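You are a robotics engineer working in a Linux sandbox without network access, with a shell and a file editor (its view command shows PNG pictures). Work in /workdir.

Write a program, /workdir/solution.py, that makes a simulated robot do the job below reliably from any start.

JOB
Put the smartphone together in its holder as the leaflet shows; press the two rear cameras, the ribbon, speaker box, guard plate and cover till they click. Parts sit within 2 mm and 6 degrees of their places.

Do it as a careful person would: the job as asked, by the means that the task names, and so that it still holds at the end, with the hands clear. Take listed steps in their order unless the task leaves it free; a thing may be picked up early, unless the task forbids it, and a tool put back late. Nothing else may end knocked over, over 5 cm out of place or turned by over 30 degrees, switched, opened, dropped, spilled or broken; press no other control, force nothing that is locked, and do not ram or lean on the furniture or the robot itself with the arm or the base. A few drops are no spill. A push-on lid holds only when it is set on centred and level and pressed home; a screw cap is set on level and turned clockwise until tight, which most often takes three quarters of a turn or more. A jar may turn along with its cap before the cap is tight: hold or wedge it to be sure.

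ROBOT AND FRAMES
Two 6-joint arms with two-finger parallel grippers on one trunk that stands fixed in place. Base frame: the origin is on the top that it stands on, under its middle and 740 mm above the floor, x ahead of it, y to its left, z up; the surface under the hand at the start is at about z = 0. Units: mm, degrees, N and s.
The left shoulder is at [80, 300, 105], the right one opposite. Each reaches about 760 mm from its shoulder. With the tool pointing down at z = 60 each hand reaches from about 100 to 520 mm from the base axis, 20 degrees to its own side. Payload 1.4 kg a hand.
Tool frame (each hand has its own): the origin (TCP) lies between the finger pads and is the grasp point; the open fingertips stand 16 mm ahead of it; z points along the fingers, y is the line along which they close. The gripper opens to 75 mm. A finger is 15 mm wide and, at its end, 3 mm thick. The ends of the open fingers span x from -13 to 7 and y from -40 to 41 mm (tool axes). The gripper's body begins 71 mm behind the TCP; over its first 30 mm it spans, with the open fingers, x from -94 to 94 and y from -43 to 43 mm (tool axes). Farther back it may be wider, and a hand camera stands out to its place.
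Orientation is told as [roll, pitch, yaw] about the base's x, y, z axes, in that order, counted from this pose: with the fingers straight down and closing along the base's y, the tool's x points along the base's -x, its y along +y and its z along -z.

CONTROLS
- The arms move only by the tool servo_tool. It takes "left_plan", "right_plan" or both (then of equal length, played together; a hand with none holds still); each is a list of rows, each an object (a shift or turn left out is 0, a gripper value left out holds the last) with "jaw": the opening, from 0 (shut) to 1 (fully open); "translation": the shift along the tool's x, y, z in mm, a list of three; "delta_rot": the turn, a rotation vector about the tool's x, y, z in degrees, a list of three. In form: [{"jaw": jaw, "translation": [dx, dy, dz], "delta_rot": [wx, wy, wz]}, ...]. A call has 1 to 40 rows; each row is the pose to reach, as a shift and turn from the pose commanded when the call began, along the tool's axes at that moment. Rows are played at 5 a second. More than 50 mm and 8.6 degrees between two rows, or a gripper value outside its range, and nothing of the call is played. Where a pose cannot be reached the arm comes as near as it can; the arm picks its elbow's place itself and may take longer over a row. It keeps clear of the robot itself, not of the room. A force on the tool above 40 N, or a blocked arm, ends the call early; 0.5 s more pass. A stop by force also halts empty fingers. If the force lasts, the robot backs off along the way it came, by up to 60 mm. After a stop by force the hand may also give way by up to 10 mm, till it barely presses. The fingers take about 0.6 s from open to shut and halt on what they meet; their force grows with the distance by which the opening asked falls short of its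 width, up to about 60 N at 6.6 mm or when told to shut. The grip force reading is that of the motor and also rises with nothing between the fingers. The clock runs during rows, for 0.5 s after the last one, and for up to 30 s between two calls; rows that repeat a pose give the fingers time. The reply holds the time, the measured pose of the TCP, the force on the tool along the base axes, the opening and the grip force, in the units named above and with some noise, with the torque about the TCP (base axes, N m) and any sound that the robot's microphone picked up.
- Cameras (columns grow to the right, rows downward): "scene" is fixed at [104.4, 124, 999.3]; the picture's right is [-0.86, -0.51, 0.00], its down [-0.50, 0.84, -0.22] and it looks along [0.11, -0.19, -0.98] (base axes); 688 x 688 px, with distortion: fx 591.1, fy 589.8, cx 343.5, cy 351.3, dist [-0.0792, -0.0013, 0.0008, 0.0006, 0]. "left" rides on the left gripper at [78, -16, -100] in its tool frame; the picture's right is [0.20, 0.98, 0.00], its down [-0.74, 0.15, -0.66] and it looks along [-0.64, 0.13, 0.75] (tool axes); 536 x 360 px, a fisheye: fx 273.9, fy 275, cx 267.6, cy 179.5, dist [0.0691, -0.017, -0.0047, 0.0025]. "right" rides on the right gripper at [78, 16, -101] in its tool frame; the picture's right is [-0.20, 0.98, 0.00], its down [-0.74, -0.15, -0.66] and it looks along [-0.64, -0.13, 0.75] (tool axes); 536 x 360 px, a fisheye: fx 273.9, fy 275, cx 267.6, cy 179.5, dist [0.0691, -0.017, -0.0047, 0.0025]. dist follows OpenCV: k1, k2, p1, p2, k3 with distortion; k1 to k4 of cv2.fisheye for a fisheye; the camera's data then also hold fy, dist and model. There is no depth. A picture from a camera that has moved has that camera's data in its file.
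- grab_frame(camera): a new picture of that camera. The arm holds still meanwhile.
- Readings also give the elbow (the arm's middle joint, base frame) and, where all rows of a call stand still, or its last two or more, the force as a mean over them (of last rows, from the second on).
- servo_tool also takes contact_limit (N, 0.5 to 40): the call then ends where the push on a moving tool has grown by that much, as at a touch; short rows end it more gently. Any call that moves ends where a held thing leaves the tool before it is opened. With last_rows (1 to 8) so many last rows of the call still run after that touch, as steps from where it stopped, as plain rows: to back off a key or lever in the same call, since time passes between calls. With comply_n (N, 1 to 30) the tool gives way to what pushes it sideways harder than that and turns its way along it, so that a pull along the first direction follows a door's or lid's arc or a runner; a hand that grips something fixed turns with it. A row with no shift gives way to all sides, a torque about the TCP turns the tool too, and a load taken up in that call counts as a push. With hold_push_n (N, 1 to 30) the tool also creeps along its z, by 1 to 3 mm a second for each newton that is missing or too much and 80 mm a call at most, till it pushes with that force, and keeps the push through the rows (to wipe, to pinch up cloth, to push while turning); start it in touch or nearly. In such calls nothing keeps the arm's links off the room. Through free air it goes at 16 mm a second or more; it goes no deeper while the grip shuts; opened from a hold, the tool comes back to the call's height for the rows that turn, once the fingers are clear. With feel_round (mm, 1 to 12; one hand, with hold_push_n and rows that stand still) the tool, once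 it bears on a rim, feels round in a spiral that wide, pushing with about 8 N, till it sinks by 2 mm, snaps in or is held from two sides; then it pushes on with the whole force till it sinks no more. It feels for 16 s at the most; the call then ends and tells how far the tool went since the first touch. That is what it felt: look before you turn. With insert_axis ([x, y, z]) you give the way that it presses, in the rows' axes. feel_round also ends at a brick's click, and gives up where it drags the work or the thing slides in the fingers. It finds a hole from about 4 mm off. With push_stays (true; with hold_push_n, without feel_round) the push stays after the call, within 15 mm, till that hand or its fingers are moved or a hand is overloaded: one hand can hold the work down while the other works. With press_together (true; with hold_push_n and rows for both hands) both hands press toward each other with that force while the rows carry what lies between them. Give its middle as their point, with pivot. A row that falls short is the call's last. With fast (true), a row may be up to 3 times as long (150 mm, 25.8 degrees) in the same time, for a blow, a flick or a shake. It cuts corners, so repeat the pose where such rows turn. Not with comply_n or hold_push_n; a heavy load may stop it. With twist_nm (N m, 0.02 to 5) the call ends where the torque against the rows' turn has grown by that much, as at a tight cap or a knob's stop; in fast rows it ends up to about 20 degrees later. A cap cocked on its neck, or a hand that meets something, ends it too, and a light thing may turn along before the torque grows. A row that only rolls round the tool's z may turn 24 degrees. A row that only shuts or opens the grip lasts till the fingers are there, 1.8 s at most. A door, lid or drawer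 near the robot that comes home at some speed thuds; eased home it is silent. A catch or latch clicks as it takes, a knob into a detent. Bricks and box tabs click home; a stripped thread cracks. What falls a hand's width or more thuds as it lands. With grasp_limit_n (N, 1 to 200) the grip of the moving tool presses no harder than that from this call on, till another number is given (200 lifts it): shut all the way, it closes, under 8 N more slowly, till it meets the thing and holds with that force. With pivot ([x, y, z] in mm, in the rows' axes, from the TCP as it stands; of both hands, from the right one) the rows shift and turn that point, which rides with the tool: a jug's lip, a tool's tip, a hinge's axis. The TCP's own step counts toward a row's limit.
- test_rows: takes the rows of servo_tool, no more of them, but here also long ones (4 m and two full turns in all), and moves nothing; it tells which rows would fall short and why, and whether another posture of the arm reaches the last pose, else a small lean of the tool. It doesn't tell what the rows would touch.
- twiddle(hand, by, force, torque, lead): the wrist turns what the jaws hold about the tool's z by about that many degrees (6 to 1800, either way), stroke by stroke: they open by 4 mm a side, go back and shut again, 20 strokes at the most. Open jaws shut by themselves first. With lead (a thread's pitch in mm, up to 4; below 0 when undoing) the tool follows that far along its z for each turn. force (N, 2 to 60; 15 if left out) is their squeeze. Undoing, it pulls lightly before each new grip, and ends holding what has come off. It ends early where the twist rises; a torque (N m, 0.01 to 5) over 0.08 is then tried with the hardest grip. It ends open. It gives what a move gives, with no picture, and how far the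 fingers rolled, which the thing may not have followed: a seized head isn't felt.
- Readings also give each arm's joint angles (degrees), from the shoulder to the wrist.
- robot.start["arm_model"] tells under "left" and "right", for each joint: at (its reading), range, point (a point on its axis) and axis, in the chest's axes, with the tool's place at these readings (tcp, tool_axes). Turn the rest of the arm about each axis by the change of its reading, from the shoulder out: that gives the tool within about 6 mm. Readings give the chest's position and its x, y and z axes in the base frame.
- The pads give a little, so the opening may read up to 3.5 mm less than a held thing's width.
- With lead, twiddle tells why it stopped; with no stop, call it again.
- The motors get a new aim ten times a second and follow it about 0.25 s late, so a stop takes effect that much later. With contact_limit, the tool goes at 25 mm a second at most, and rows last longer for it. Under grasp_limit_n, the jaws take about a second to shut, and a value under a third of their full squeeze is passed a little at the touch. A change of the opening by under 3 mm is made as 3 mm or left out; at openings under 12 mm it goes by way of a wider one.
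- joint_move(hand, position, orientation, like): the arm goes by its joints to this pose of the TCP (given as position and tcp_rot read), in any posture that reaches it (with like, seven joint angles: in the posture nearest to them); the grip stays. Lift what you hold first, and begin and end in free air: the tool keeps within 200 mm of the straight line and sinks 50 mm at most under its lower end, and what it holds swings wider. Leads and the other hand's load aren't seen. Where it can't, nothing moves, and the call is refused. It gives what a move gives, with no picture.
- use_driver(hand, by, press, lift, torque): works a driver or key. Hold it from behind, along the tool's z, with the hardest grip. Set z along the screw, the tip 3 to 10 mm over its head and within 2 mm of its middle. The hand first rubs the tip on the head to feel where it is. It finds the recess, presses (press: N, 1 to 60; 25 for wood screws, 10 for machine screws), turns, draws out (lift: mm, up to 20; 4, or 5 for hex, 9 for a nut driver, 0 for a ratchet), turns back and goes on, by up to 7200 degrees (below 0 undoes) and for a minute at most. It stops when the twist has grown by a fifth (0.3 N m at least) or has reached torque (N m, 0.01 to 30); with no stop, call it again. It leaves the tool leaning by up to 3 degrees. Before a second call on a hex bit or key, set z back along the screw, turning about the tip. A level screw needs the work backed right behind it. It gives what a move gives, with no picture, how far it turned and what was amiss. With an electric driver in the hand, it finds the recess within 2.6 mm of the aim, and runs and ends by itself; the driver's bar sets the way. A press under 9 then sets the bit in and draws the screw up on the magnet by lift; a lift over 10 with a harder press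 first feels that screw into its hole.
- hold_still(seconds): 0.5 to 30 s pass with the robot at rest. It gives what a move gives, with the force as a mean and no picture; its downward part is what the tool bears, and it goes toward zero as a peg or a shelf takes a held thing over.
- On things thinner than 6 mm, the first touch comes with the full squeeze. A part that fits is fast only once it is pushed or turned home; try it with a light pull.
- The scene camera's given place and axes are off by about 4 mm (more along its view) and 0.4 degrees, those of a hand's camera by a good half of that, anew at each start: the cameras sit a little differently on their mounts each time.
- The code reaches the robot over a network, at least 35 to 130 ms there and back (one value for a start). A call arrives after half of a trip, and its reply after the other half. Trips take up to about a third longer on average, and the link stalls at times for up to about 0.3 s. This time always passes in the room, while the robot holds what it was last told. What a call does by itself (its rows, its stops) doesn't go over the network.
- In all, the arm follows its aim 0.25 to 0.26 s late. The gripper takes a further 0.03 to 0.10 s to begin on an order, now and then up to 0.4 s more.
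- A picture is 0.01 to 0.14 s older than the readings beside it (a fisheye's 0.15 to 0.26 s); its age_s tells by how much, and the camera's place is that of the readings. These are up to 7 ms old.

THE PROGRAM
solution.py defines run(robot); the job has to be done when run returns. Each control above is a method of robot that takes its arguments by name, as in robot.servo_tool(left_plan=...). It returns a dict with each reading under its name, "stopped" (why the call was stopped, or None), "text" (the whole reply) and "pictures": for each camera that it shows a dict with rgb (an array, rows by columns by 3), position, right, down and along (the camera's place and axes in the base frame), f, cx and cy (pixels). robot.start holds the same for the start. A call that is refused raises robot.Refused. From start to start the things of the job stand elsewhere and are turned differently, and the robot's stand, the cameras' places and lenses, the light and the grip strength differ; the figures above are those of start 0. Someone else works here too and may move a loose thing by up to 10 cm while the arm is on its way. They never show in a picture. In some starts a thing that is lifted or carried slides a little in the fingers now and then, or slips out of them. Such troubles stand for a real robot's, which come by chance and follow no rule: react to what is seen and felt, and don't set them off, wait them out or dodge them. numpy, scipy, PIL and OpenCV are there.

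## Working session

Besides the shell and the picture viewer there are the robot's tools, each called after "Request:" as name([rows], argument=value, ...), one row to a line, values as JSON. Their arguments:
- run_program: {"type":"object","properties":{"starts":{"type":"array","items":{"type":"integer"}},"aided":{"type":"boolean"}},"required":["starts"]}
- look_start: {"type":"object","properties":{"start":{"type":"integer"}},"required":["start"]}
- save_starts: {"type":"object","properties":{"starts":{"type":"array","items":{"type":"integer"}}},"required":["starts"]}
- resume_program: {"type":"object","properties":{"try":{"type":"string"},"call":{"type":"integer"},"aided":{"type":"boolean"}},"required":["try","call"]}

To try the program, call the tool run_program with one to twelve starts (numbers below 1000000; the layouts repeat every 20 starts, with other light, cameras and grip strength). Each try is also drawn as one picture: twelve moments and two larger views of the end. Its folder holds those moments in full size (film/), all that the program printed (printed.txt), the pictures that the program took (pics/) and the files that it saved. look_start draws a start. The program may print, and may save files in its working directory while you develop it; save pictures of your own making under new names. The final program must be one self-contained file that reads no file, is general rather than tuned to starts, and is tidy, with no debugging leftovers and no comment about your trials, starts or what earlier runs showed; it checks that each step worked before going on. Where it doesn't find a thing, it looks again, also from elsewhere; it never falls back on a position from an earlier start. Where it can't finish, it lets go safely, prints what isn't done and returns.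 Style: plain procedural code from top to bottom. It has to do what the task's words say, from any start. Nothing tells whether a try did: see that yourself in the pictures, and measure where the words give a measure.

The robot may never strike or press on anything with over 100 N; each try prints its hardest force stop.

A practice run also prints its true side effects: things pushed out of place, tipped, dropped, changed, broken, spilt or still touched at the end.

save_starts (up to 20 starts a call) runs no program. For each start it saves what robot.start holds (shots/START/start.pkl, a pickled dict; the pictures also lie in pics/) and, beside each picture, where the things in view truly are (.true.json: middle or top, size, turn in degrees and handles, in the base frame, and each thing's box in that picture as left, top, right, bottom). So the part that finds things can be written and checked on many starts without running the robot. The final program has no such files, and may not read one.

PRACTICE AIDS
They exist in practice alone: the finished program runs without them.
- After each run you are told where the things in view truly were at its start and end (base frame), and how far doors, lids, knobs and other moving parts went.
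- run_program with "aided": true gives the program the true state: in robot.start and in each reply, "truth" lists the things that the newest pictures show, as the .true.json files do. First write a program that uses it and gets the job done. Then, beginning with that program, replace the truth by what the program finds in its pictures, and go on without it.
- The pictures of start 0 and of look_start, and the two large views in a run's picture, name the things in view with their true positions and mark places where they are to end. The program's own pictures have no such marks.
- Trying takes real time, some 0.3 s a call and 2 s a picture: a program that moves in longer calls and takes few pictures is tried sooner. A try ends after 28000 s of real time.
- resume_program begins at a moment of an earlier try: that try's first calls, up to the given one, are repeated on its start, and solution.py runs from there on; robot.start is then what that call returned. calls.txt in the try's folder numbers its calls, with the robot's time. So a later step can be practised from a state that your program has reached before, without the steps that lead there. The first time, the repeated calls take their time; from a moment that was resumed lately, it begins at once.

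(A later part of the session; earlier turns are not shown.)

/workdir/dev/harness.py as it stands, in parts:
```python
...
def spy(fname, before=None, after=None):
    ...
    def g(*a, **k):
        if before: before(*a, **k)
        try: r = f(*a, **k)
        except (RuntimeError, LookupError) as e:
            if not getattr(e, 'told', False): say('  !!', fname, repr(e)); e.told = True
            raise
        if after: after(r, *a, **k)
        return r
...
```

Request:
run_program(starts=[4,12,17,18,2,6], aided=true)

```text
start 4: the program ran to its end; ended at 891 s after 574 calls; force stops 0; side effects: none; picture: runs/028_start4/film.png
truly, at the start (base frame, mm): ear speaker middle [283.0, 344.0, 13.0], turned -83.0 degrees; selfie camera middle [290.0, 289.0, 13.0], turned -83.0 degrees; coin motor middle [350.0, -228.0, 13.0], turned -73.0 degrees; motherboard middle [369.0, 342.0, 12.0], turned -83.0 degrees; socket board middle [241.0, -164.0, 13.0], turned -73.0 degrees; pouch battery middle [325.0, -148.0, 13.0], turned -73.0 degrees; finger reader middle [297.0, 234.0, 12.0], turned -83.0 degrees; large camera middle [220.0, 320.0, 15.0], turned -83.0 degrees; small camera middle [230.0, 246.0, 14.0], turned -83.0 degrees; link ribbon middle [187.0, -225.0, 10.0], turned -73.0 degrees; speaker box middle [265.0, -240.0, 12.0], turned -73.0 degrees; guard plate middle [377.0, 262.0, 12.0], turned -83.0 degrees; rear cover middle [445.0, -10.0, 4.0], turned -176.0 degrees; small parts rest middle [304.0, 291.0, 6.0], turned -83.0 degrees; large parts rest middle [268.0, -199.0, 6.0], turned -73.0 degrees; green slim plug middle [395.0, 506.0, 4.0], turned -90.0 degrees
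truly, at the end (base frame, mm): motherboard middle [292.0, 103.0, 13.0], turned -90.0 degrees; socket board middle [285.0, 2.0, 13.0], turned -90.0 degrees; pouch battery middle [293.0, 50.0, 13.0], turned -89.0 degrees; finger reader middle [293.0, 110.0, 17.0], turned -91.0 degrees; large camera middle [316.0, 122.0, 15.0], turned -91.0 degrees; small camera middle [316.0, 107.0, 15.0], turned -90.0 degrees; link ribbon middle [273.0, 51.0, 15.0], turned -91.0 degrees; speaker box middle [302.0, 2.0, 16.0], turned -90.0 degrees; guard plate middle [285.0, 114.0, 16.0], turned -90.0 degrees; rear cover middle [293.0, 60.0, 16.0], turned -90.0 degrees; green dock lead middle [290.0, 525.0, 2.0]; yellow dock lead middle [290.0, 614.0, 2.0]; green slim plug middle [395.0, 506.0, 4.0], turned -90.0 degrees; small parts rest middle [304.0, 291.0, 6.0], turned -83.0 degrees; green wide plug middle [394.0, 546.0, 4.0], turned -90.0 degrees; yellow round plug middle [397.0, 594.0, 5.0], turned -90.0 degrees
The phone is put together.
real s 1131 cpu 56 calls 574 sim 890.9

start 12: the program ran to its end; ended at 616 s after 378 calls; force stops 0; side effects: none; picture: runs/028_start12/film.png
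truly, at the start (base frame, mm): ear speaker middle [319.0, 228.0, 13.0], turned -98.0 degrees; selfie camera middle [311.0, 173.0, 13.0], turned -98.0 degrees; coin motor middle [378.0, -395.0, 13.0], turned -73.0 degrees; motherboard middle [402.0, 203.0, 12.0], turned -98.0 degrees; socket board middle [268.0, -331.0, 13.0], turned -73.0 degrees; pouch battery middle [353.0, -315.0, 13.0], turned -73.0 degrees; finger reader middle [303.0, 119.0, 12.0], turned -98.0 degrees; large camera middle [252.0, 222.0, 15.0], turned -98.0 degrees; small camera middle [242.0, 148.0, 14.0], turned -98.0 degrees; link ribbon middle [215.0, -392.0, 10.0], turned -73.0 degrees; speaker box middle [293.0, -407.0, 12.0], turned -73.0 degrees; guard plate middle [388.0, 124.0, 12.0], turned -98.0 degrees; rear cover middle [432.0, -79.0, 6.0], turned 34.0 degrees; green slim plug middle [395.0, 356.0, 4.0], turned -90.0 degrees; green wide plug middle [394.0, 396.0, 4.0], turned -90.0 degrees; large parts rest middle [296.0, -366.0, 6.0], turned -73.0 degrees
truly, at the end (base frame, mm): ear speaker middle [286.0, -25.0, 13.0], turned -90.0 degrees; selfie camera middle [301.0, -25.0, 13.0], turned -89.0 degrees; coin motor middle [317.0, -148.0, 13.0], turned -89.0 degrees; motherboard middle [293.0, -46.0, 13.0], turned -90.0 degrees; socket board middle [286.0, -148.0, 13.0], turned -90.0 degrees; pouch battery middle [293.0, -99.0, 13.0], turned -90.0 degrees; finger reader middle [303.0, 119.0, 12.0], turned -98.0 degrees; large camera middle [316.0, -27.0, 15.0], turned -90.0 degrees; small camera middle [316.0, -42.0, 15.0], turned -91.0 degrees; link ribbon middle [255.0, -358.0, 5.0], turned -75.0 degrees; speaker box middle [293.0, -407.0, 12.0], turned -71.0 degrees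; guard plate middle [388.0, 124.0, 12.0], turned -98.0 degrees; rear cover middle [432.0, -79.0, 6.0], turned 34.0 degrees; yellow dock lead middle [290.0, 464.0, 2.0]; green dock lead middle [290.0, 375.0, 2.0]; black dock lead middle [290.0, 551.0, 2.0]
Not in place: link ribbon, guard plate, speaker box, finger reader, rear cover
real s 715 cpu 51 calls 378 sim 615.6

start 17: the program ran to its end; ended at 759 s after 459 calls; force stops 0; side effects: none; picture: runs/028_start17/film.png
truly, at the start (base frame, mm): ear speaker middle [311.0, 262.0, 13.0], turned -112.0 degrees; selfie camera middle [291.0, 211.0, 13.0], turned -112.0 degrees; coin motor middle [405.0, -310.0, 13.0], turned -66.0 degrees; motherboard middle [386.0, 219.0, 12.0], turned -112.0 degrees; socket board middle [289.0, -258.0, 13.0], turned -66.0 degrees; pouch battery middle [372.0, -233.0, 13.0], turned -66.0 degrees; finger reader middle [271.0, 160.0, 12.0], turned -112.0 degrees; large camera middle [245.0, 272.0, 15.0], turned -112.0 degrees; small camera middle [218.0, 202.0, 14.0], turned -112.0 degrees; link ribbon middle [242.0, -324.0, 10.0], turned -66.0 degrees; speaker box middle [322.0, -331.0, 12.0], turned -66.0 degrees; guard plate middle [354.0, 145.0, 12.0], turned -112.0 degrees; rear cover middle [459.0, -27.0, 4.0], turned -101.0 degrees; large parts rest middle [320.0, -290.0, 6.0], turned -66.0 degrees; green slim plug middle [395.0, 406.0, 4.0], turned -90.0 degrees; small parts rest middle [305.0, 205.0, 6.0], turned -112.0 degrees
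truly, at the end (base frame, mm): motherboard middle [292.0, 3.0, 13.0], turned -90.0 degrees; socket board middle [286.0, -98.0, 13.0], turned -90.0 degrees; pouch battery middle [293.0, -50.0, 13.0], turned -90.0 degrees; finger reader middle [293.0, 10.0, 17.0], turned -90.0 degrees; large camera middle [316.0, 22.0, 15.0], turned -89.0 degrees; small camera middle [316.0, 8.0, 15.0], turned -91.0 degrees; link ribbon middle [273.0, -48.0, 15.0], turned -90.0 degrees; speaker box middle [302.0, -98.0, 16.0], turned -90.0 degrees; guard plate middle [285.0, 14.0, 16.0], turned -89.0 degrees; rear cover middle [293.0, -40.0, 16.0], turned -90.0 degrees; green dock lead middle [290.0, 425.0, 2.0]; yellow dock lead middle [290.0, 514.0, 2.0]; black dock lead middle [290.0, 601.0, 2.0]; green wide plug middle [394.0, 446.0, 4.0], turned -90.0 degrees; yellow round plug middle [397.0, 494.0, 5.0], turned -90.0 degrees; green slim plug middle [395.0, 406.0, 4.0], turned -90.0 degrees
The phone is put together.
real s 893 cpu 48 calls 459 sim 758.9

start 18: the program ran to its end; ended at 932 s after 587 calls; force stops 0; side effects: none; picture: runs/028_start18/film.png
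truly, at the start (base frame, mm): ear speaker middle [230.0, 349.0, 13.0], turned -79.0 degrees; selfie camera middle [241.0, 295.0, 13.0], turned -79.0 degrees; coin motor middle [324.0, -226.0, 13.0], turned -82.0 degrees; motherboard middle [317.0, 353.0, 12.0], turned -79.0 degrees; socket board middle [226.0, -145.0, 13.0], turned -82.0 degrees; pouch battery middle [312.0, -143.0, 13.0], turned -82.0 degrees; finger reader middle [251.0, 241.0, 12.0], turned -79.0 degrees; large camera middle [169.0, 322.0, 15.0], turned -79.0 degrees; small camera middle [183.0, 248.0, 14.0], turned -79.0 degrees; link ribbon middle [163.0, -196.0, 10.0], turned -82.0 degrees; speaker box middle [238.0, -224.0, 12.0], turned -82.0 degrees; guard plate middle [329.0, 273.0, 12.0], turned -79.0 degrees; rear cover middle [146.0, 89.0, 4.0], turned 130.0 degrees; small parts rest middle [255.0, 298.0, 6.0], turned -79.0 degrees; large parts rest middle [247.0, -184.0, 6.0], turned -82.0 degrees; green slim plug middle [395.0, 506.0, 4.0], turned -90.0 degrees
truly, at the end (base frame, mm): finger reader middle [293.0, 111.0, 17.0], turned -91.0 degrees; guard plate middle [285.0, 114.0, 16.0], turned -90.0 degrees; rear cover middle [293.0, 60.0, 16.0], turned -90.0 degrees; green dock lead middle [290.0, 525.0, 2.0]; small parts rest middle [255.0, 298.0, 6.0], turned -79.0 degrees; yellow dock lead middle [290.0, 614.0, 2.0]; green slim plug middle [395.0, 506.0, 4.0], turned -90.0 degrees; green wide plug middle [394.0, 546.0, 4.0], turned -90.0 degrees; yellow round plug middle [397.0, 594.0, 5.0], turned -90.0 degrees; black dock lead middle [290.0, 701.0, 2.0]; yellow wide plug middle [394.0, 634.0, 4.0], turned -90.0 degrees; large parts rest middle [248.0, -184.0, 6.0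], turned -82.0 degrees; black slim plug middle [395.0, 682.0, 4.0], turned -90.0 degrees; black wide plug middle [394.0, 722.0, 4.0], turned -90.0 degrees
The phone is put together.
real s 1135 cpu 74 calls 587 sim 931.9

start 2: the program ran to its end; ended at 557 s after 330 calls; force stops 0; side effects: none; picture: runs/028_start2/film.png
truly, at the start (base frame, mm): ear speaker middle [277.0, 363.0, 13.0], turned -107.0 degrees; selfie camera middle [261.0, 310.0, 13.0], turned -107.0 degrees; coin motor middle [343.0, -239.0, 13.0], turned -85.0 degrees; motherboard middle [355.0, 326.0, 12.0], turned -107.0 degrees; socket board middle [250.0, -153.0, 13.0], turned -85.0 degrees; pouch battery middle [336.0, -155.0, 13.0], turned -85.0 degrees; finger reader middle [245.0, 258.0, 12.0], turned -107.0 degrees; large camera middle [210.0, 368.0, 15.0], turned -107.0 degrees; small camera middle [189.0, 296.0, 14.0], turned -107.0 degrees; link ribbon middle [184.0, -201.0, 10.0], turned -85.0 degrees; speaker box middle [257.0, -233.0, 12.0], turned -85.0 degrees; guard plate middle [329.0, 250.0, 12.0], turned -107.0 degrees; rear cover middle [394.0, 46.0, 6.0], turned -79.0 degrees; small parts rest middle [275.0, 306.0, 6.0], turned -107.0 degrees; large parts rest middle [269.0, -193.0, 6.0], turned -85.0 degrees; green slim plug middle [395.0, 506.0, 4.0], turned -90.0 degrees
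truly, at the end (base frame, mm): socket board middle [286.0, 1.0, 13.0], turned -90.0 degrees; pouch battery middle [336.0, -155.0, 13.0], turned -85.0 degrees; finger reader middle [245.0, 258.0, 12.0], turned -107.0 degrees; large camera middle [210.0, 368.0, 15.0], turned -107.0 degrees; link ribbon middle [184.0, -201.0, 10.0], turned -85.0 degrees; speaker box middle [257.0, -233.0, 12.0], turned -85.0 degrees; guard plate middle [329.0, 250.0, 12.0], turned -107.0 degrees; rear cover middle [394.0, 46.0, 6.0], turned -79.0 degrees; green dock lead middle [290.0, 525.0, 2.0]; yellow dock lead middle [290.0, 614.0, 2.0]; small parts rest middle [275.0, 306.0, 6.0], turned -107.0 degrees; green slim plug middle [395.0, 506.0, 4.0], turned -90.0 degrees; green wide plug middle [394.0, 546.0, 4.0], turned -90.0 degrees; yellow round plug middle [397.0, 594.0, 5.0], turned -90.0 degrees; black dock lead middle [290.0, 701.0, 2.0]; yellow wide plug middle [394.0, 634.0, 4.0], turned -90.0 degrees
Not in place: small camera, large camera, pouch battery, link ribbon, guard plate, speaker box, finger reader, rear cover
real s 623 cpu 61 calls 330 sim 557.4

start 6: the program ran to its end; ended at 391 s after 269 calls; force stops 0; side effects: none; picture: runs/028_start6/film.png
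truly, at the start (base frame, mm): ear speaker middle [215.0, 138.0, 13.0], turned -70.0 degrees; selfie camera middle [233.0, 86.0, 13.0], turned -70.0 degrees; coin motor middle [315.0, -452.0, 13.0], turned -105.0 degrees; motherboard middle [300.0, 155.0, 12.0], turned -70.0 degrees; socket board middle [256.0, -340.0, 13.0], turned -105.0 degrees; pouch battery middle [336.0, -371.0, 13.0], turned -105.0 degrees; finger reader middle [252.0, 34.0, 12.0], turned -70.0 degrees; large camera middle [159.0, 101.0, 15.0], turned -70.0 degrees; small camera middle [184.0, 31.0, 14.0], turned -70.0 degrees; link ribbon middle [178.0, -363.0, 10.0], turned -105.0 degrees; speaker box middle [237.0, -417.0, 12.0], turned -105.0 degrees; guard plate middle [324.0, 78.0, 12.0], turned -70.0 degrees; rear cover middle [142.0, -173.0, 4.0], turned -79.0 degrees; green slim plug middle [395.0, 306.0, 4.0], turned -90.0 degrees; green wide plug middle [394.0, 346.0, 4.0], turned -90.0 degrees; yellow round plug middle [397.0, 394.0, 5.0], turned -90.0 degrees
truly, at the end (base frame, mm): ear speaker middle [286.0, -75.0, 13.0], turned -89.0 degrees; selfie camera middle [301.0, -75.0, 13.0], turned -91.0 degrees; coin motor middle [317.0, -198.0, 13.0], turned -91.0 degrees; motherboard middle [301.0, 155.0, 12.0], turned -70.0 degrees; socket board middle [285.0, -198.0, 13.0], turned -90.0 degrees; pouch battery middle [336.0, -371.0, 13.0], turned -105.0 degrees; finger reader middle [252.0, 34.0, 12.0], turned -70.0 degrees; large camera middle [159.0, 101.0, 15.0], turned -70.0 degrees; small camera middle [184.0, 31.0, 14.0], turned -70.0 degrees; link ribbon middle [178.0, -363.0, 10.0], turned -105.0 degrees; speaker box middle [237.0, -417.0, 12.0], turned -105.0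 degrees; guard plate middle [324.0, 78.0, 12.0], turned -70.0 degrees; rear cover middle [142.0, -173.0, 4.0], turned -79.0 degrees; black dock lead middle [290.0, 501.0, 2.0]; large parts rest middle [261.0, -384.0, 6.0], turned -105.0 degrees; yellow dock lead middle [290.0, 414.0, 2.0]
Not in place: motherboard, small camera, large camera, pouch battery, link ribbon, guard plate, speaker box, finger reader, rear cover
real s 507 cpu 27 calls 269 sim 390.7
```

```bash
cd /workdir; cat > dev/tr.sh <<'EOF'
#!/bin/sh
# short trace: only anomalies
python - "$@" <<'PY'
import sys,re,glob
for r in sys.argv[1:]:
  for d in sorted(glob.glob('/workdir/runs/%s*'%r)):
    print('##',d.split('/')[-1]); blocks=re.split(r'(?m)^(?=\[\d+\] ==)',open(d+'/trace.txt').read())
    for b in blocks:
        L=b.strip().split('\n'); bad=any(k in b for k in ('!!','LOST','NUDGE','FAILED','fingers')) or b.count(' plan ')>1 or b.count('press')>1 or 'False' in b
        if bad: print('\n'.join(l[:150] for l in L[:40]))
PY
EOF
chmod +x dev/tr.sh; dev/tr.sh 028_start12 028_start2 028_start6
```

```text
## 028_start12
[239] == pouch battery
[239]   plan right (90, 0, 0) frame 
[249]   brought [-0.51 -0.34 -0.27 -0.49  0.12  0.07] calls 4
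[253]    >> stopped in row 12 (right hand): the held thing left the tool; the commanded pose is now the measured one
[253]   LOST pouch battery
[261]   examined 0.84 [-5.02 -0.62  2.1   0.67  2.1   1.26] TRUE tilt 3 z [11.0, 19.0] yaw 2.0
[261] spot pouch battery [290. -90.   0.] ('holder', array([ 4.11, -0.71, 13.15,  0.69,  2.13,  1.29]), array([ 283.55, -116.8 ,   28.95,    0.5 ,   -
[261]   plan right (180, 0, 0) frame touch
[267]   touched [-0.86 -0.28 -0.6  -0.13 -0.29  0.15] calls 2 F [-3.5 -5.9 -0.5]
[272]   held 0.81 [-0.15 -0.14 -0.13 -0.41  0.36  0.06] gap 55.2 TRUE tilt 1 z [22.0, 28.0] yaw 0.0
[276]   brought [-0.19  0.04  0.22  0.26  0.21  0.07] calls 4
[276]   held 0.76 [ 0.12 -0.1   0.36 -0.47  0.09  0.24] gap 55.2 TRUE tilt 0 z [14.0, 19.0] yaw 0.0
[282]   examined 0.87 [-0.03  0.13  0.08  0.1  -0.05 -0.02] TRUE tilt 0 z [11.0, 16.0] yaw 0.0
[282] == link ribbon
[282]   plan right (0, 0, 24) frame 
[288]   brought [ 0.36  0.84 -0.46  0.35  0.21  0.  ] calls 2
[292]    >> stopped in row 10 (right hand): the held thing left the tool; the commanded pose is now the measured one
[292]   LOST link ribbon
[300]   examined 0.76 [252.07 -31.18 -13.26  -2.4   -0.05  14.62] TRUE tilt 180 z [4.0, 7.0] yaw 15.0
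[300] spot link ribbon [ 300. -294.    0.] ('large rest', array([-25.97, -36.69,   4.19,  -1.22,   0.51,  -2.28]), array([ 251.68, -364.29,    4.19,  
[300]   plan right (0, 0, 0) holder touch
[304]   touched [ 1.08  0.08 -0.99  0.01 -0.43 -0.13] calls 2 F [ 0.2 -1.8  4.9]
[311]   LOST link ribbon
[315] spot link ribbon [167. -77.   0.] False {'name': 'link ribbon', 'centre': [255.0, -358.0, 5.0], 'size': [90.0, 11.0, 3.0], 'yaw': -75.0, 'tilt':
[317] spot link ribbon [242. -77.] False {'name': 'link ribbon', 'centre': [255.0, -358.0, 5.0], 'size': [90.0, 11.0, 3.0], 'yaw': -75.0, 'tilt': 180,
[319] spot link ribbon [167.  -2.] False {'name': 'link ribbon', 'centre': [255.0, -358.0, 5.0], 'size': [90.0, 11.0, 3.0], 'yaw': -75.0, 'tilt': 180,
[321] spot link ribbon [ 92. -77.] False {'name': 'link ribbon', 'centre': [255.0, -358.0, 5.0], 'size': [90.0, 11.0, 3.0], 'yaw': -75.0, 'tilt': 180,
[323] spot link ribbon [ 167. -152.] False {'name': 'link ribbon', 'centre': [255.0, -358.0, 5.0], 'size': [90.0, 11.0, 3.0], 'yaw': -75.0, 'tilt': 18
[332]   examined 0.65 [ 278.47  -32.22  -12.05    7.18   -7.21 -165.69] TRUE tilt 180 z [4.0, 7.0] yaw 15.0
[332] spot link ribbon [ 279. -386.    0.] ('large rest', array([-15.53, -36.72,   4.57,  -3.09,   5.65, 176.21]), array([ 255.37, -374.05,    4.57,  
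[376] FAILED link ribbon
## 028_start2
[24] == coin motor
[24]   plan right (180, 0, 0) frame 
[32]   brought [ 0.83 -0.18 -0.09 -0.09 -0.02 -0.19] calls 4
[39]   held 0.50 [-0.15 -0.05  2.09  0.21 -1.45 -0.01] gap 9.0 TRUE tilt 10 z [24.0, 29.0] yaw -1.0
[43]   brought [ 0.13  0.06  0.21 -0.11 -0.67 -0.64] calls 4
[43]   held 0.18 [-0.1  -0.06  1.39  0.23 -1.49 -0.01] gap 9.0 TRUE tilt 10 z [17.0, 22.0] yaw 0.0
[49]   examined 0.38 [-0.82  0.07  0.02 -0.02  0.02  0.  ] TRUE tilt 0 z [11.0, 14.0] yaw 0.0
[49]   NUDGE
[55]   touched [ 1.35 -0.35 -0.58 -0.27 -0.24 -0.13] calls 2 F [-4.7 -6.9 -1.8]
[63]   examined 0.37 [-0.08  0.11  0.02 -0.09 -0.02  0.  ] TRUE tilt 0 z [11.0, 14.0] yaw 0.0
[131] == socket board
[131]   plan right (90, 0, 0) frame 
[141]   brought [ 0.31  0.27  0.38 -0.22  0.54 -0.18] calls 4
[148]   held 0.61 [-0.05 -0.02 -0.16  1.33  0.04 -0.56] gap 23.0 TRUE tilt 0 z [23.0, 27.0] yaw -1.0
[158]   brought [-0.05  0.05 -0.14  0.04  0.5  -0.13] calls 10
[158]   held 0.70 [-0.05  0.01 -0.08  1.68 -0.17 -0.39] gap 23.0 TRUE tilt 1 z [19.0, 22.0] yaw 0.0
[164]   examined 0.54 [-0.74  1.25  0.01  0.03  0.57 -3.14] TRUE tilt 8 z [11.0, 18.0] yaw -3.0
[164]   NUDGE
[176]   touched [ 0.42  1.03 -3.02 -0.12  0.05 -0.04] calls 8 F [-4.2 -7.   0.3]
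[184]   examined 0.95 [ 0.73  0.33  0.02  0.56 -0.1   0.16] TRUE tilt 0 z [11.0, 14.0] yaw 0.0
[211] == small camera
[211]   plan left (180, 0, 24) frame 
[217]   brought [-0.24 -0.65 -0.42 -0.14  0.25 -0.06] calls 2
[224]   held 0.33 [-0.01  0.02  0.3   0.02 -0.08  0.02] gap 9.0 TRUE tilt 1 z [22.0, 29.0] yaw 0.0
[230]   brought [ 0.17 -0.15  1.16 -0.38 -0.11 -0.37] calls 6
[230]   held 0.38 [ 0.04 -0.01  0.19  0.13  1.16 -0.03] gap 9.0 TRUE tilt 0 z [16.0, 23.0] yaw 0.0
[236]   LOST small camera
[240] spot small camera [313. 104.   0.] False {'name': 'small camera', 'centre': [316.0, 107.0, 16.0], 'size': [10.0, 10.0, 7.0], 'yaw': -85.0, 'tilt
[242] spot small camera [388. 104.] False {'name': 'small camera', 'centre': [316.0, 107.0, 16.0], 'size': [10.0, 10.0, 7.0], 'yaw': -85.0, 'tilt': 0,
[244] spot small camera [313. 179.] False {'name': 'small camera', 'centre': [316.0, 107.0, 16.0], 'size': [10.0, 10.0, 7.0], 'yaw': -85.0, 'tilt': 0,
[246] spot small camera [238. 104.] False {'name': 'small camera', 'centre': [316.0, 107.0, 16.0], 'size': [10.0, 10.0, 7.0], 'yaw': -85.0, 'tilt': 0,
[248] spot small camera [313.  29.] False {'name': 'small camera', 'centre': [316.0, 107.0, 16.0], 'size': [10.0, 10.0, 7.0], 'yaw': -85.0, 'tilt': 0,
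[250] spot small camera [300 160] False {'name': 'small camera', 'centre': [316.0, 107.0, 16.0], 'size': [10.0, 10.0, 7.0], 'yaw': -85.0, 'tilt': 0, '
[252] spot small camera [300  40] False {'name': 'small camera', 'centre': [316.0, 107.0, 16.0], 'size': [10.0, 10.0, 7.0], 'yaw': -85.0, 'tilt': 0, '
[254]    sight holder 12 0.29
[254] spot small camera [420 160] False {'name': 'small camera', 'centre': [316.0, 107.0, 16.0], 'size': [10.0, 10.0, 7.0], 'yaw': -85.0, 'tilt': 0, '
[256] spot small camera [420  40] False {'name': 'small camera', 'centre': [316.0, 107.0, 16.0], 'size': [10.0, 10.0, 7.0], 'yaw': -85.0, 'tilt': 0, '
[258] spot small camera [180 160] False {'name': 'small camera', 'centre': [316.0, 107.0, 16.0], 'size': [10.0, 10.0, 7.0], 'yaw': -85.0, 'tilt': 0, '
[260] spot small camera [180  40] False {'name': 'small camera', 'centre': [316.0, 107.0, 16.0], 'size': [10.0, 10.0, 7.0], 'yaw': -85.0, 'tilt': 0, '
[262] spot small camera [300 280] False {'name': 'small camera', 'centre': [316.0, 107.0, 16.0], 'size': [10.0, 10.0, 7.0], 'yaw': -85.0, 'tilt': 0, '
[266] spot small camera [300 -80] False {'name': 'small camera', 'centre': [316.0, 107.0, 16.0], 'size': [10.0, 10.0, 7.0], 'yaw': -85.0, 'tilt': 0, '
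[270]    sight holder 12 0.00
[270] spot small camera [420 280] False {'name': 'small camera', 'centre': [316.0, 107.0, 16.0], 'size': [10.0, 10.0, 7.0], 'yaw': -85.0, 'tilt': 0, '
[274] spot small camera [420 -80] False {'name': 'small camera', 'centre': [316.0, 107.0, 16.0], 'size': [10.0, 10.0, 7.0], 'yaw': -85.0, 'tilt': 0, '
[278] spot small camera [180 280] False {'name': 'small camera', 'centre': [316.0, 107.0, 16.0], 'size': [10.0, 10.0, 7.0], 'yaw': -85.0, 'tilt': 0, '
[282] spot small camera [180 -80] False {'name': 'small camera', 'centre': [316.0, 107.0, 16.0], 'size': [10.0, 10.0, 7.0], 'yaw': -85.0, 'tilt': 0, '
[286] spot small camera [300 400] False {'name': 'small camera', 'centre': [316.0, 107.0, 16.0], 'size': [10.0, 10.0, 7.0], 'yaw': -85.0, 'tilt': 0, '
[290] spot small camera [ 300 -200] False {'name': 'small camera', 'centre': [316.0, 107.0, 16.0], 'size': [10.0, 10.0, 7.0], 'yaw': -85.0, 'tilt': 0,
[294] spot small camera [420 400] False {'name': 'small camera', 'centre': [316.0, 107.0, 16.0], 'size': [10.0, 10.0, 7.0], 'yaw': -85.0, 'tilt': 0, '
[298] spot small camera [ 420 -200] False {'name': 'small camera', 'centre': [316.0, 107.0, 16.0], 'size': [10.0, 10.0, 7.0], 'yaw': -85.0, 'tilt': 0,
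[302] spot small camera [180 400] False {'name': 'small camera', 'centre': [316.0, 107.0, 16.0], 'size': [10.0, 10.0, 7.0], 'yaw': -85.0, 'tilt': 0, '
[306] spot small camera [ 180 -200] False {'name': 'small camera', 'centre': [316.0, 107.0, 16.0], 'size': [10.0, 10.0, 7.0], 'yaw': -85.0, 'tilt': 0,
[308] spot small camera [ 300 -320] False {'name': 'small camera', 'centre': [316.0, 107.0, 16.0], 'size': [10.0, 10.0, 7.0], 'yaw': -85.0, 'tilt': 0,
[310]    sight large rest 12 0.00
[310] spot small camera [ 420 -320] False {'name': 'small camera', 'centre': [316.0, 107.0, 16.0], 'size': [10.0, 10.0, 7.0], 'yaw': -85.0, 'tilt': 0,
[316] spot small camera [ 180 -320] False {'name': 'small camera', 'centre': [316.0, 107.0, 16.0], 'size': [10.0, 10.0, 7.0], 'yaw': -85.0, 'tilt': 0,
[318] spot small camera [ 300 -440] False {'name': 'small camera', 'centre': [316.0, 107.0, 16.0], 'size': [10.0, 10.0, 7.0], 'yaw': -85.0, 'tilt': 0,
[320] spot small camera [ 420 -440] False {'name': 'small camera', 'centre': [316.0, 107.0, 16.0], 'size': [10.0, 10.0, 7.0], 'yaw': -85.0, 'tilt': 0,
[322] spot small camera [ 180 -440] False {'name': 'small camera', 'centre': [316.0, 107.0, 16.0], 'size': [10.0, 10.0, 7.0], 'yaw': -85.0, 'tilt': 0,
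[324] spot small camera [ 300 -560] False {'name': 'small camera', 'centre': [316.0, 107.0, 16.0], 'size': [10.0, 10.0, 7.0], 'yaw': -85.0, 'tilt': 0,
## 028_start6
[156] == motherboard
[156]   plan left (90, 0, 0) frame 
[166]   brought [-0.21  0.13  0.05  0.1  -0.25  0.1 ] calls 4
[173]   plan left (90, 0, 0) frame 
[177]   plan left (90, 0, 0) frame 
[181]   plan left (90, 0, 0) frame 
[185]   plan left (90, 0, 0) frame 
[189]   plan left (90, 0, 0) frame 
[193]   plan left (90, 0, 0) frame 
[197]   plan left (90, 0, 0) frame 
[201]   plan left (90, 0, 0) frame 
[205]   plan left (90, 0, 0) frame 
[209]   plan left (90, 0, 0) frame 
[213]   plan left (90, 0, 0) frame 
[217]   plan left (90, 0, 0) frame 
[221]   plan left (90, 0, 0) frame 
[225]   plan left (90, 0, 0) frame 
[229]   plan left (90, 0, 0) frame 
[233]   plan left (90, 0, 0) frame 
[237]   plan left (90, 0, 0) frame 
[241]   plan left (90, 0, 0) frame 
[245]   plan left (90, 0, 0) frame 
[249]   plan left (90, 0, 0) frame 
[253]   plan left (90, 0, 0) frame 
[257]   plan left (90, 0, 0) frame 
[261]   plan left (90, 0, 0) frame 
[265] FAILED motherboard
```

```bash
cd /workdir && sed -i "s/l\[:150\] for l in L\[:40\]/l[:135] for l in [l for l in L if 'False' not in l][:30]/" dev/tr.sh; dev/tr.sh 028_start4 028_start17 028_start18; grep -h examined runs/028_start*/trace.txt | wc -l
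```

```text
## 028_start4
[92] == ear speaker
[92]   plan left (0, 0, 0) frame 
[100]   brought [-0.56  0.12  0.41 -0.05  0.14  0.18] calls 4
[107]   held 0.75 [ 0.13 -0.02  1.8   0.49  2.66 -0.14] gap 13.2 TRUE tilt 5 z [23.0, 27.0] yaw -1.0
[117]   brought [ 0.15  0.05 -0.41  0.31  0.11 -0.47] calls 10
[117]   held 0.51 [ 0.12 -0.05  1.8  -0.1  -0.53  0.07] gap 13.2 TRUE tilt 8 z [16.0, 20.0] yaw 0.0
[123]   examined 0.57 [ 1.02  0.22 -0.09 -0.13  0.27 -0.49] TRUE tilt 32 z [11.0, 18.0] yaw -2.0
[123]   NUDGE
[129]   touched [-0.64  0.64 -0.74  0.45  0.13 -0.  ] calls 2 F [-4.8  4.4 -0.6]
[137]   examined 0.63 [ 0.43 -0.23 -0.06 -0.02 -0.32  0.57] TRUE tilt 0 z [11.0, 14.0] yaw 0.0
## 028_start17
[45] == selfie camera
[45]   plan left (0, 0, 0) frame 
[55]   brought [0.31 0.05 0.14 0.19 0.   0.04] calls 4
[62]   held 0.77 [ 0.07 -0.    0.85 -0.14  0.9   0.05] gap 7.0 TRUE tilt 3 z [24.0, 27.0] yaw 0.0
[64]   brought [ 0.25  0.1  -0.08 -0.22 -0.17  0.06] calls 2
[64]   held 0.78 [ 0.07  0.    1.05  0.05 -0.91 -0.02] gap 7.0 TRUE tilt 3 z [16.0, 19.0] yaw 0.0
[70]   examined 0.95 [ 0.84 -0.18 -0.11 -0.03 -0.25  1.22] TRUE tilt 0 z [11.0, 14.0] yaw 1.0
[70]   NUDGE
[76]   touched [-0.    0.09 -0.95  0.15  0.17 -0.01] calls 2 F [-4.6  5.9 -0.2]
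[84]   examined 0.99 [-0.42 -0.24  0.05 -0.11  0.07  2.  ] TRUE tilt 0 z [11.0, 14.0] yaw 0.0
[262] == link ribbon
[262]   plan right (0, 0, 0) holder 
[268]   brought [ 0.76  0.47  0.42 -0.08 -0.16 -0.07] calls 2
[275]   held 0.32 [-0.03 -0.02  0.63 -0.24  1.15 -0.03] gap 8.3 TRUE tilt 19 z [11.0, 18.0] yaw 210.0
[277]   brought [ 0.45  0.6   0.16  0.03 -0.04 -0.14] calls 2
[277]   held 0.29 [-0.03  0.02  0.33 -0.23  1.36  0.1 ] gap 8.3 TRUE tilt 19 z [2.0, 9.0] yaw 210.0
[283]   examined 0.73 [  61.61 -105.11  -13.98   -0.03    0.44 -150.01] TRUE tilt 0 z [0.0, 3.0] yaw 210.0
[283]   plan right (180, 0, 0) frame touch
[291]   touched [ 0.65  1.   -0.2   0.23 -0.14  0.11] calls 4 F [ 3.4 -1.1  6.1]
[298]   held 0.85 [ 0.08 -0.02  0.08 -0.03 -0.8  -0.1 ] gap 9.0 TRUE tilt 0 z [27.0, 30.0] yaw 0.0
[314]   brought [-0.29 -0.26 -0.5   0.16 -0.17  0.01] calls 16
[314]   held 0.89 [ 0.08 -0.01  0.06 -0.01 -0.46 -0.05] gap 9.0 TRUE tilt 1 z [18.0, 22.0] yaw 0.0
[320]   examined 0.93 [-0.13  0.01  1.16 -0.16 -0.29 -0.01] TRUE tilt 0 z [15.0, 18.0] yaw 0.0
[320]   press
[326]   touched [ 0.22  0.44 -0.54 -0.33  0.02  0.27] calls 2 F [-4.7 -5.7 -1.4]
[327]    >> heard: snap
## 028_start18
[202] == large camera
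[202]   plan left (90, 0, 32) holder 
[212]   brought [-1.05 -0.6  -0.5   0.11  0.65 -0.09] calls 6
[219]   held 1.00 [-0.03  0.1  -0.03 -0.15 -0.03 -0.06] gap 12.2 TRUE tilt 1 z [7.0, 15.0] yaw 90.0
[221]   brought [ 0.07 -0.44 -0.16  0.15 -0.28  0.01] calls 2
[221]   held 1.00 [-0.02  0.04  0.12 -0.66 -0.06 -0.12] gap 12.2 TRUE tilt 1 z [2.0, 10.0] yaw 90.0
[227]   examined 0.89 [ -7.87 101.72 -11.45   0.18   0.06  89.84] TRUE tilt 0 z [0.0, 8.0] yaw 90.0
[227]   plan left (0, 0, 0) frame 
[253]   plan left (0, 0, -12) frame 
[259]    sight holder 3 0.34
[259]   LOST holder
[263] spot holder [291.  62.   0.] [291.28  48.34   2.27  -1.04  -3.04 -92.96]
[263]   plan left (90, 0, 0) frame 
[267]   LOST large camera
[271]    sight small rest 12 0.00
[275]   examined 0.77 [ -5.36 108.85 -12.83  -2.84  -1.96  92.64] TRUE tilt 0 z [0.0, 8.0] yaw 94.0
[275] spot large camera [415. 123.   0.] ('holder', array([-67.62, 131.94,  -1.78,  -2.83,  -1.95,  92.64]), array([426.2 , 118.24,   1
[275]   plan left (0, 0, 0) frame touch
[287]   touched [-2.4   1.43  0.03  0.08  0.72  0.06] calls 8 F [-8.8  4.6  0.7]
[294]   held 0.74 [-0.15 -0.08  0.16  0.66  0.25 -0.21] gap 12.2 TRUE tilt 3 z [21.0, 29.0] yaw -1.0
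[300]   brought [ 0.23 -0.02  0.62  0.05  0.    0.2 ] calls 6
[300]   held 0.73 [-0.09 -0.17  0.31  0.47 -0.52 -0.04] gap 12.2 TRUE tilt 3 z [16.0, 24.0] yaw 0.0
[306]   examined 0.78 [ 0.09  0.16  1.16  0.15 -0.44 -0.07] TRUE tilt 0 z [13.0, 20.0] yaw 0.0
[306]   press
[312]   touched [-0.55  0.3  -0.63  0.22 -0.03  0.05] calls 2 F [-6.9  4.6 -0.8]
[314]    >> heard: snap
[357] == link ribbon
[357]   plan left (0, 0, -12) frame 
[364]    >> left hand out of reach, approached as far as the arm can: row 10 (row 10: the arm would meet the other arm; short by 4.0 mm
[366]   plan right (180, 0, 0) frame 
[376]   brought [-0.19  0.41  0.47  0.14  0.06  0.03] calls 4
[383]   held 0.92 [-0.1   0.01 -0.37 -0.49 -1.16 -0.09] gap 8.6 TRUE tilt 8 z [26.0, 31.0] yaw 0.0
[399]   brought [ 0.24  0.1  -0.5   0.08 -0.18  0.  ] calls 16
[399]   held 0.87 [-0.1   0.04 -0.15 -0.53 -0.73 -0.01] gap 8.6 TRUE tilt 8 z [18.0, 23.0] yaw 0.0
[405]   examined 0.92 [-0.49  0.09  1.04 -0.22 -0.17 -0.04] TRUE tilt 0 z [15.0, 18.0] yaw 0.0
[405]   press
[411]   touched [ 1.22  0.21 -0.57 -0.19  0.04 -0.05] calls 2 F [-2.7 -8.8 -0.2]
[412]    >> heard: snap
[513] == rear cover
[513]   plan left (180, 0, 0) holder 
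[519]   brought [-0.25  0.34  0.48  0.07 -0.    0.22] calls 2
[521]    >> stopped in row 8 (left hand): the held thing left the tool; the commanded pose is now the measured one
[521]   LOST rear cover
[525] spot rear cover [140.  77.   0.] [140.98  72.56   3.21  -1.82   2.23 126.86]
[525]   plan left (180, -20, 0) holder 
[533]   brought [ 0.18  0.51 -0.32  0.14  0.09 -0.1 ] calls 4
[539]   held 0.89 [ 0.06 -0.11  0.07 -0.01  0.27 -0.23] gap 68.4 TRUE tilt 0 z [11.0, 20.0] yaw 0.0
[541]   brought [ 0.03 -0.67  0.48  0.01 -0.09  0.1 ] calls 2
[541]   held 0.89 [ 0.07 -0.11  0.09 -0.06  0.26 -0.21] gap 68.4 TRUE tilt 0 z [2.0, 11.0] yaw 0.0
[547]   examined 0.95 [-69.12 125.55 -11.31   0.12   0.03  -0.38] TRUE tilt 0 z [0.0, 9.0] yaw 0.0
[547]   plan left (0, 0, 0) frame 
[555]   brought [-0.11  0.28  0.31 -0.01 -0.04  0.26] calls 4
[562]   held 0.88 [ 0.01 -0.05 -0.3   0.12 -0.32  0.03] gap 68.4 TRUE tilt 0 z [24.0, 33.0] yaw 1.0
[568]   brought [ 0.27  0.01 -0.46  0.24 -0.1  -0.13] calls 6
[568]   held 0.89 [ 0.03 -0.06 -0.27 -0.09 -0.36  0.02] gap 68.4 TRUE tilt 0 z [18.0, 28.0] yaw 0.0
[574]   examined 0.88 [ 0.    0.1   0.8   0.18 -0.03  0.01] TRUE tilt 0 z [13.0, 21.0] yaw 0.0
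[574]   press
[580]   touched [ 0.27  0.71 -0.41  0.42  0.01  0.14] calls 2 F [-4.5  5.2 -0.7]
[583]    >> heard: snap
67
```

```bash
cd /workdir && sed -i 's/except (RuntimeError, LookupError) as e/except (Mishap, Gone) as e/' dev/harness.py && python dev/rv.py 028_start2 "small cam:215,224,230,234,236,240:11" "coin:32,39,43,47,49,63:11"
```

```text
(no output)
```

View /tmp/v.png

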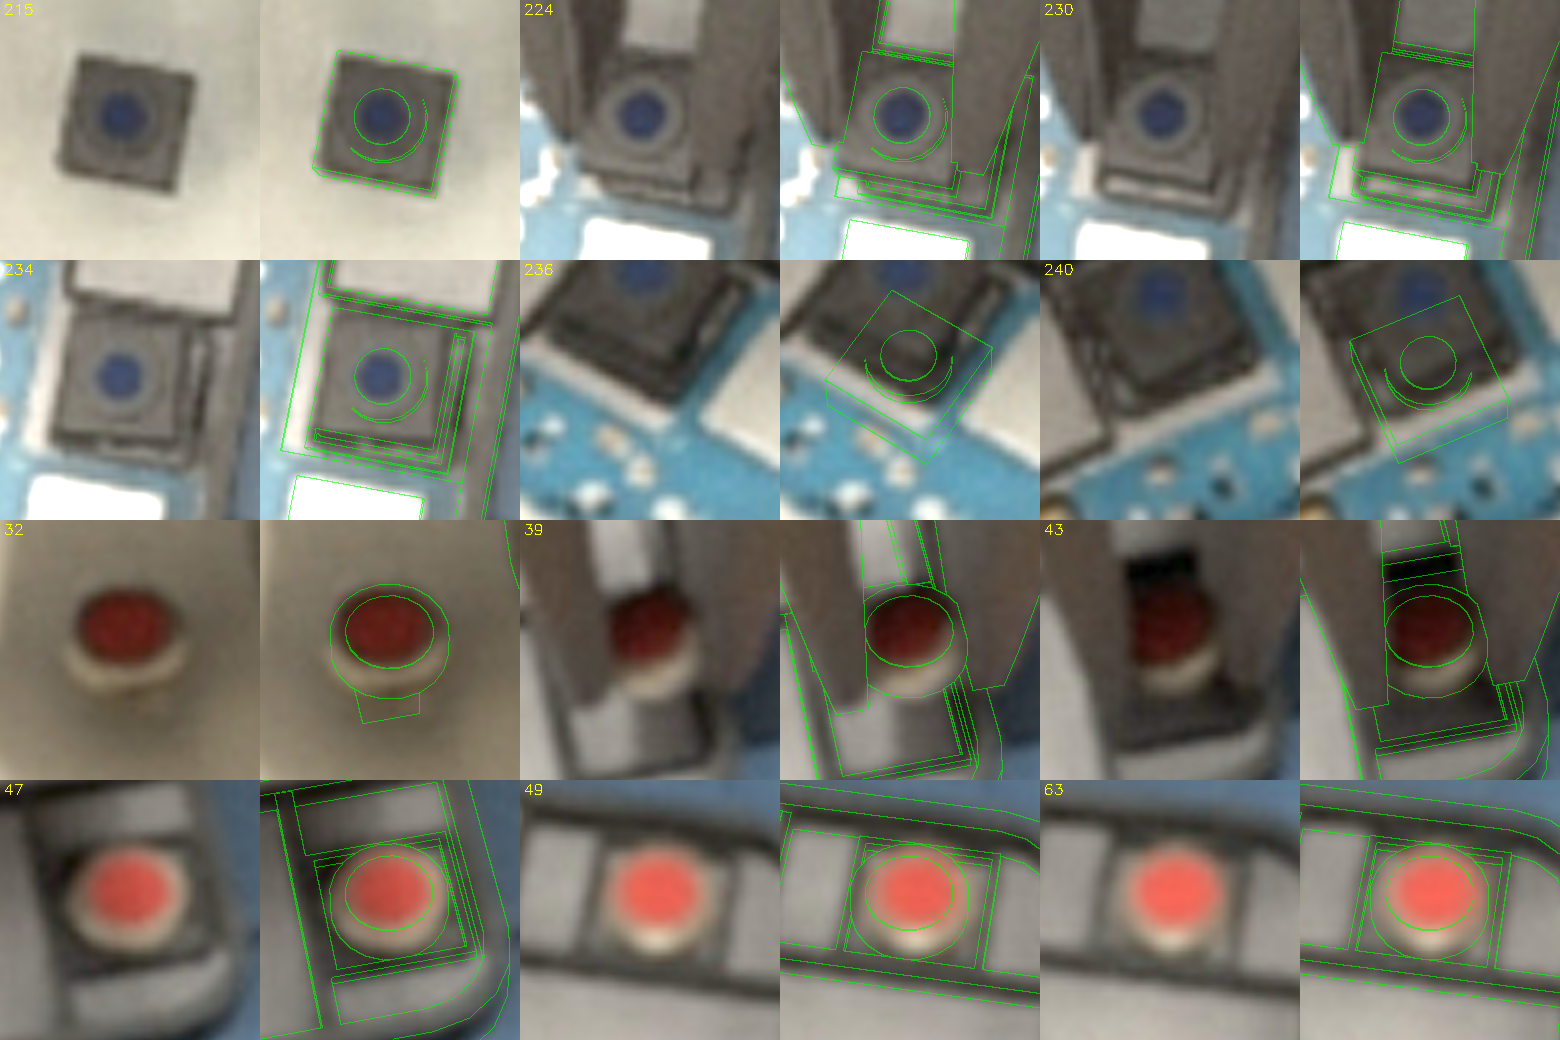

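```bash
cd /workdir && cat > /tmp/s.py <<'EOF'
import sys; sys.path.insert(0,'/workdir/dev')
from rv import *
for d in ('025_start1','028_start12','028_start18'):
    L=pickle.load(open(f'runs/{d}/log.pkl','rb')); C=[l for l in L if l['kind']=='call']
    for i,l in enumerate(C):
        if l['rep']['stopped'] and 'left the' in l['rep']['stopped']:
            side=[k for k in l['kw'] if 'plan' in k][0][:-5]
            print(d,l['n'],l['rep']['stopped'][:40],'rows',len(l['kw'][side+'_plan']))
            for m in C[i-2:i+2]:
                r=m['rep']; print('   ',m['n'],m['name'],r['time_s'],r[side+'_position'],r[side+'_finger_gap'],r[side+'_finger_force'])
            print('   ',[np.round(r['translation']).astype(int).tolist() for r in l['kw'][side+'_plan']][:13])
L=pickle.load(open('runs/028_start18/log.pkl','rb'))
for l in L:
    if l['kind']=='call' and 'out of reach' in l['rep']['text']: print([x for x in l['rep']['text'].split('\n') if 'reach' in x], l['rep']['left_position'],l['rep']['right_position'],l['rep']['right_elbow'],l['rep']['left_elbow'])
    if l['kind']=='call' and 228<l['n']<260: print(l['n'],l['rep']['left_position'],l['rep']['left_joint angles'],l['rep']['left_contact_force'])
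EOF
python /tmp/s.py
```

```text
025_start1 337 stopped in row 9 (left hand): the held t rows 10
    333 servo_tool 501.6 [386.3, 167.1, 26.6] 31.0 12.9
    335 servo_tool 503.9 [385.7, 167.4, 39.2] 31.0 13.2
    337 servo_tool 506.7 [283.3, 25.8, 69.5] 28.7 0.1
    [[1, 0, 1], [2, 1, -25], [18, -35, -26], [24, -29, -19], [41, -60, -20], [60, -89, -20], [82, -116, -20], [106, -141, -21], [106, -141, -21], [106, -141, -21]]
028_start12 253 stopped in row 12 (right hand): the held rows 12
    250 servo_tool 404.8 [354.4, -314.1, 28.8] 68.2 12.5
    252 servo_tool 407.1 [353.1, -314.0, 40.1] 68.2 12.6
    253 servo_tool 410.6 [291.0, -90.0, 67.9] 66.0 0.1
    254 servo_tool 412.5 [291.0, -90.4, 72.4] 66.0 0.1
    [[1, 1, 3], [1, 0, -23], [2, 3, -14], [-9, 34, -16], [-18, 68, -17], [-24, 100, -19], [-27, 134, -20], [-27, 167, -22], [-24, 201, -24], [-18, 234, -25], [-18, 234, -25], [-18, 234, -25]]
028_start12 292 stopped in row 10 (right hand): the held rows 17
    289 servo_tool 467.1 [207.4, -402.7, 20.8] 8.1 33.4
    291 servo_tool 469.4 [208.2, -403.1, 33.3] 8.1 34.6
    292 servo_tool 472.5 [301.6, -301.1, 66.0] 7.5 0.0
    293 servo_tool 474.1 [301.1, -301.2, 69.9] 7.5 0.2
    [[-1, 1, 1], [11, 0, -29], [12, 3, -26], [-14, 22, -36], [-11, 21, -33], [5, 51, -27], [25, 79, -21], [47, 104, -12], [73, 125, -3], [100, 143, 7], [130, 157, 18], [160, 166, 29], [192, 171, 41]]
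028_start18 521 stopped in row 8 (left hand): the held t rows 8
    518 servo_tool 816.5 [140.9, 74.6, 20.4] 74.9 0.2
    520 servo_tool 818.7 [141.0, 74.4, 20.5] 68.4 13.9
    521 servo_tool 821.2 [141.0, 75.6, 33.4] 65.9 0.1
    522 servo_tool 823.4 [141.2, 76.2, 70.0] 65.9 0.0
    [[-4, -1, -6], [-4, -1, -9], [-4, -1, -11], [-5, -1, -13], [-5, -1, -16], [-5, -1, -18], [-5, -1, -20], [-5, -1, -20]]
230 [419.3, 121.9, 27.0] [26.2, 40.2, 0.0, 72.2, 67.3, 95.9, 24.2] [-9.6, 4.9, -1.3]
232 [416.4, 126.8, 19.4] [25.5, 39.5, 0.0, 75.2, 65.1, 95.4, 24.5] [-7.1, 3.8, 0.9]
234 [416.4, 126.8, 17.4] [25.6, 38.1, 0.0, 77.7, 62.6, 95.4, 24.7] [-6.3, 3.0, 2.3]
236 [416.6, 127.0, 17.3] [25.5, 37.8, 0.0, 78.3, 62.0, 95.3, 24.6] [-8.1, 4.0, 1.6]
238 [416.8, 126.4, 17.4] [25.6, 38.0, 0.0, 77.9, 62.3, 95.5, 24.6] [-9.4, 5.6, 2.9]
240 [416.8, 126.5, 17.3] [25.5, 37.9, 0.0, 78.2, 62.0, 95.3, 24.7] [-8.6, 3.9, 3.0]
242 [416.9, 126.5, 17.2] [25.4, 37.9, 0.0, 78.2, 61.9, 94.9, 24.2] [-7.5, 5.6, 3.3]
244 [417.0, 126.5, 17.1] [25.3, 38.0, 0.0, 78.0, 62.1, 94.8, 24.1] [-8.1, 5.5, 3.0]
246 [417.0, 126.6, 17.1] [25.3, 37.7, 0.0, 78.6, 61.5, 94.7, 24.1] [-7.4, 4.8, 4.3]
248 [417.3, 126.6, 16.8] [25.1, 38.2, 0.0, 77.7, 62.3, 94.3, 24.2] [-9.2, 4.4, 4.4]
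250 [417.5, 126.6, 16.8] [25.1, 38.3, 0.0, 77.6, 62.4, 94.3, 23.9] [-7.6, 4.5, 4.7]
252 [417.9, 127.1, 69.4] [25.0, 37.3, 0.0, 67.3, 74.1, 94.2, 23.8] [0.3, 0.2, -3.6]
253 [418.0, 127.3, 68.8] [24.9, 37.3, 0.0, 67.4, 74.0, 94.2, 23.7] [0.0, 0.3, 0.0]
254 [415.1, 125.3, 67.3] [27.5, 24.1, 0.0, 87.6, 54.7, 99.4, 25.0] [6.7, -2.7, 1.6]
256 [427.4, 122.8, 20.6] [26.7, 28.6, 0.0, 91.8, 45.5, 98.5, 24.6] [-6.9, 4.4, -0.8]
258 [420.3, 121.8, 19.9] [26.1, 26.3, 0.0, 95.6, 42.7, 95.7, 24.2] [-7.0, 4.2, 2.4]
['left hand out of reach, approached as far as the arm can: row 10 (row 10: the arm would meet the other arm; short by 4.0 mm and 2.0 degrees)'] [153.8, -208.1, 34.4] [178.0, -471.3, 129.3] [61.1, -300.8, 368.0] [105.9, 60.2, 245.0]
```

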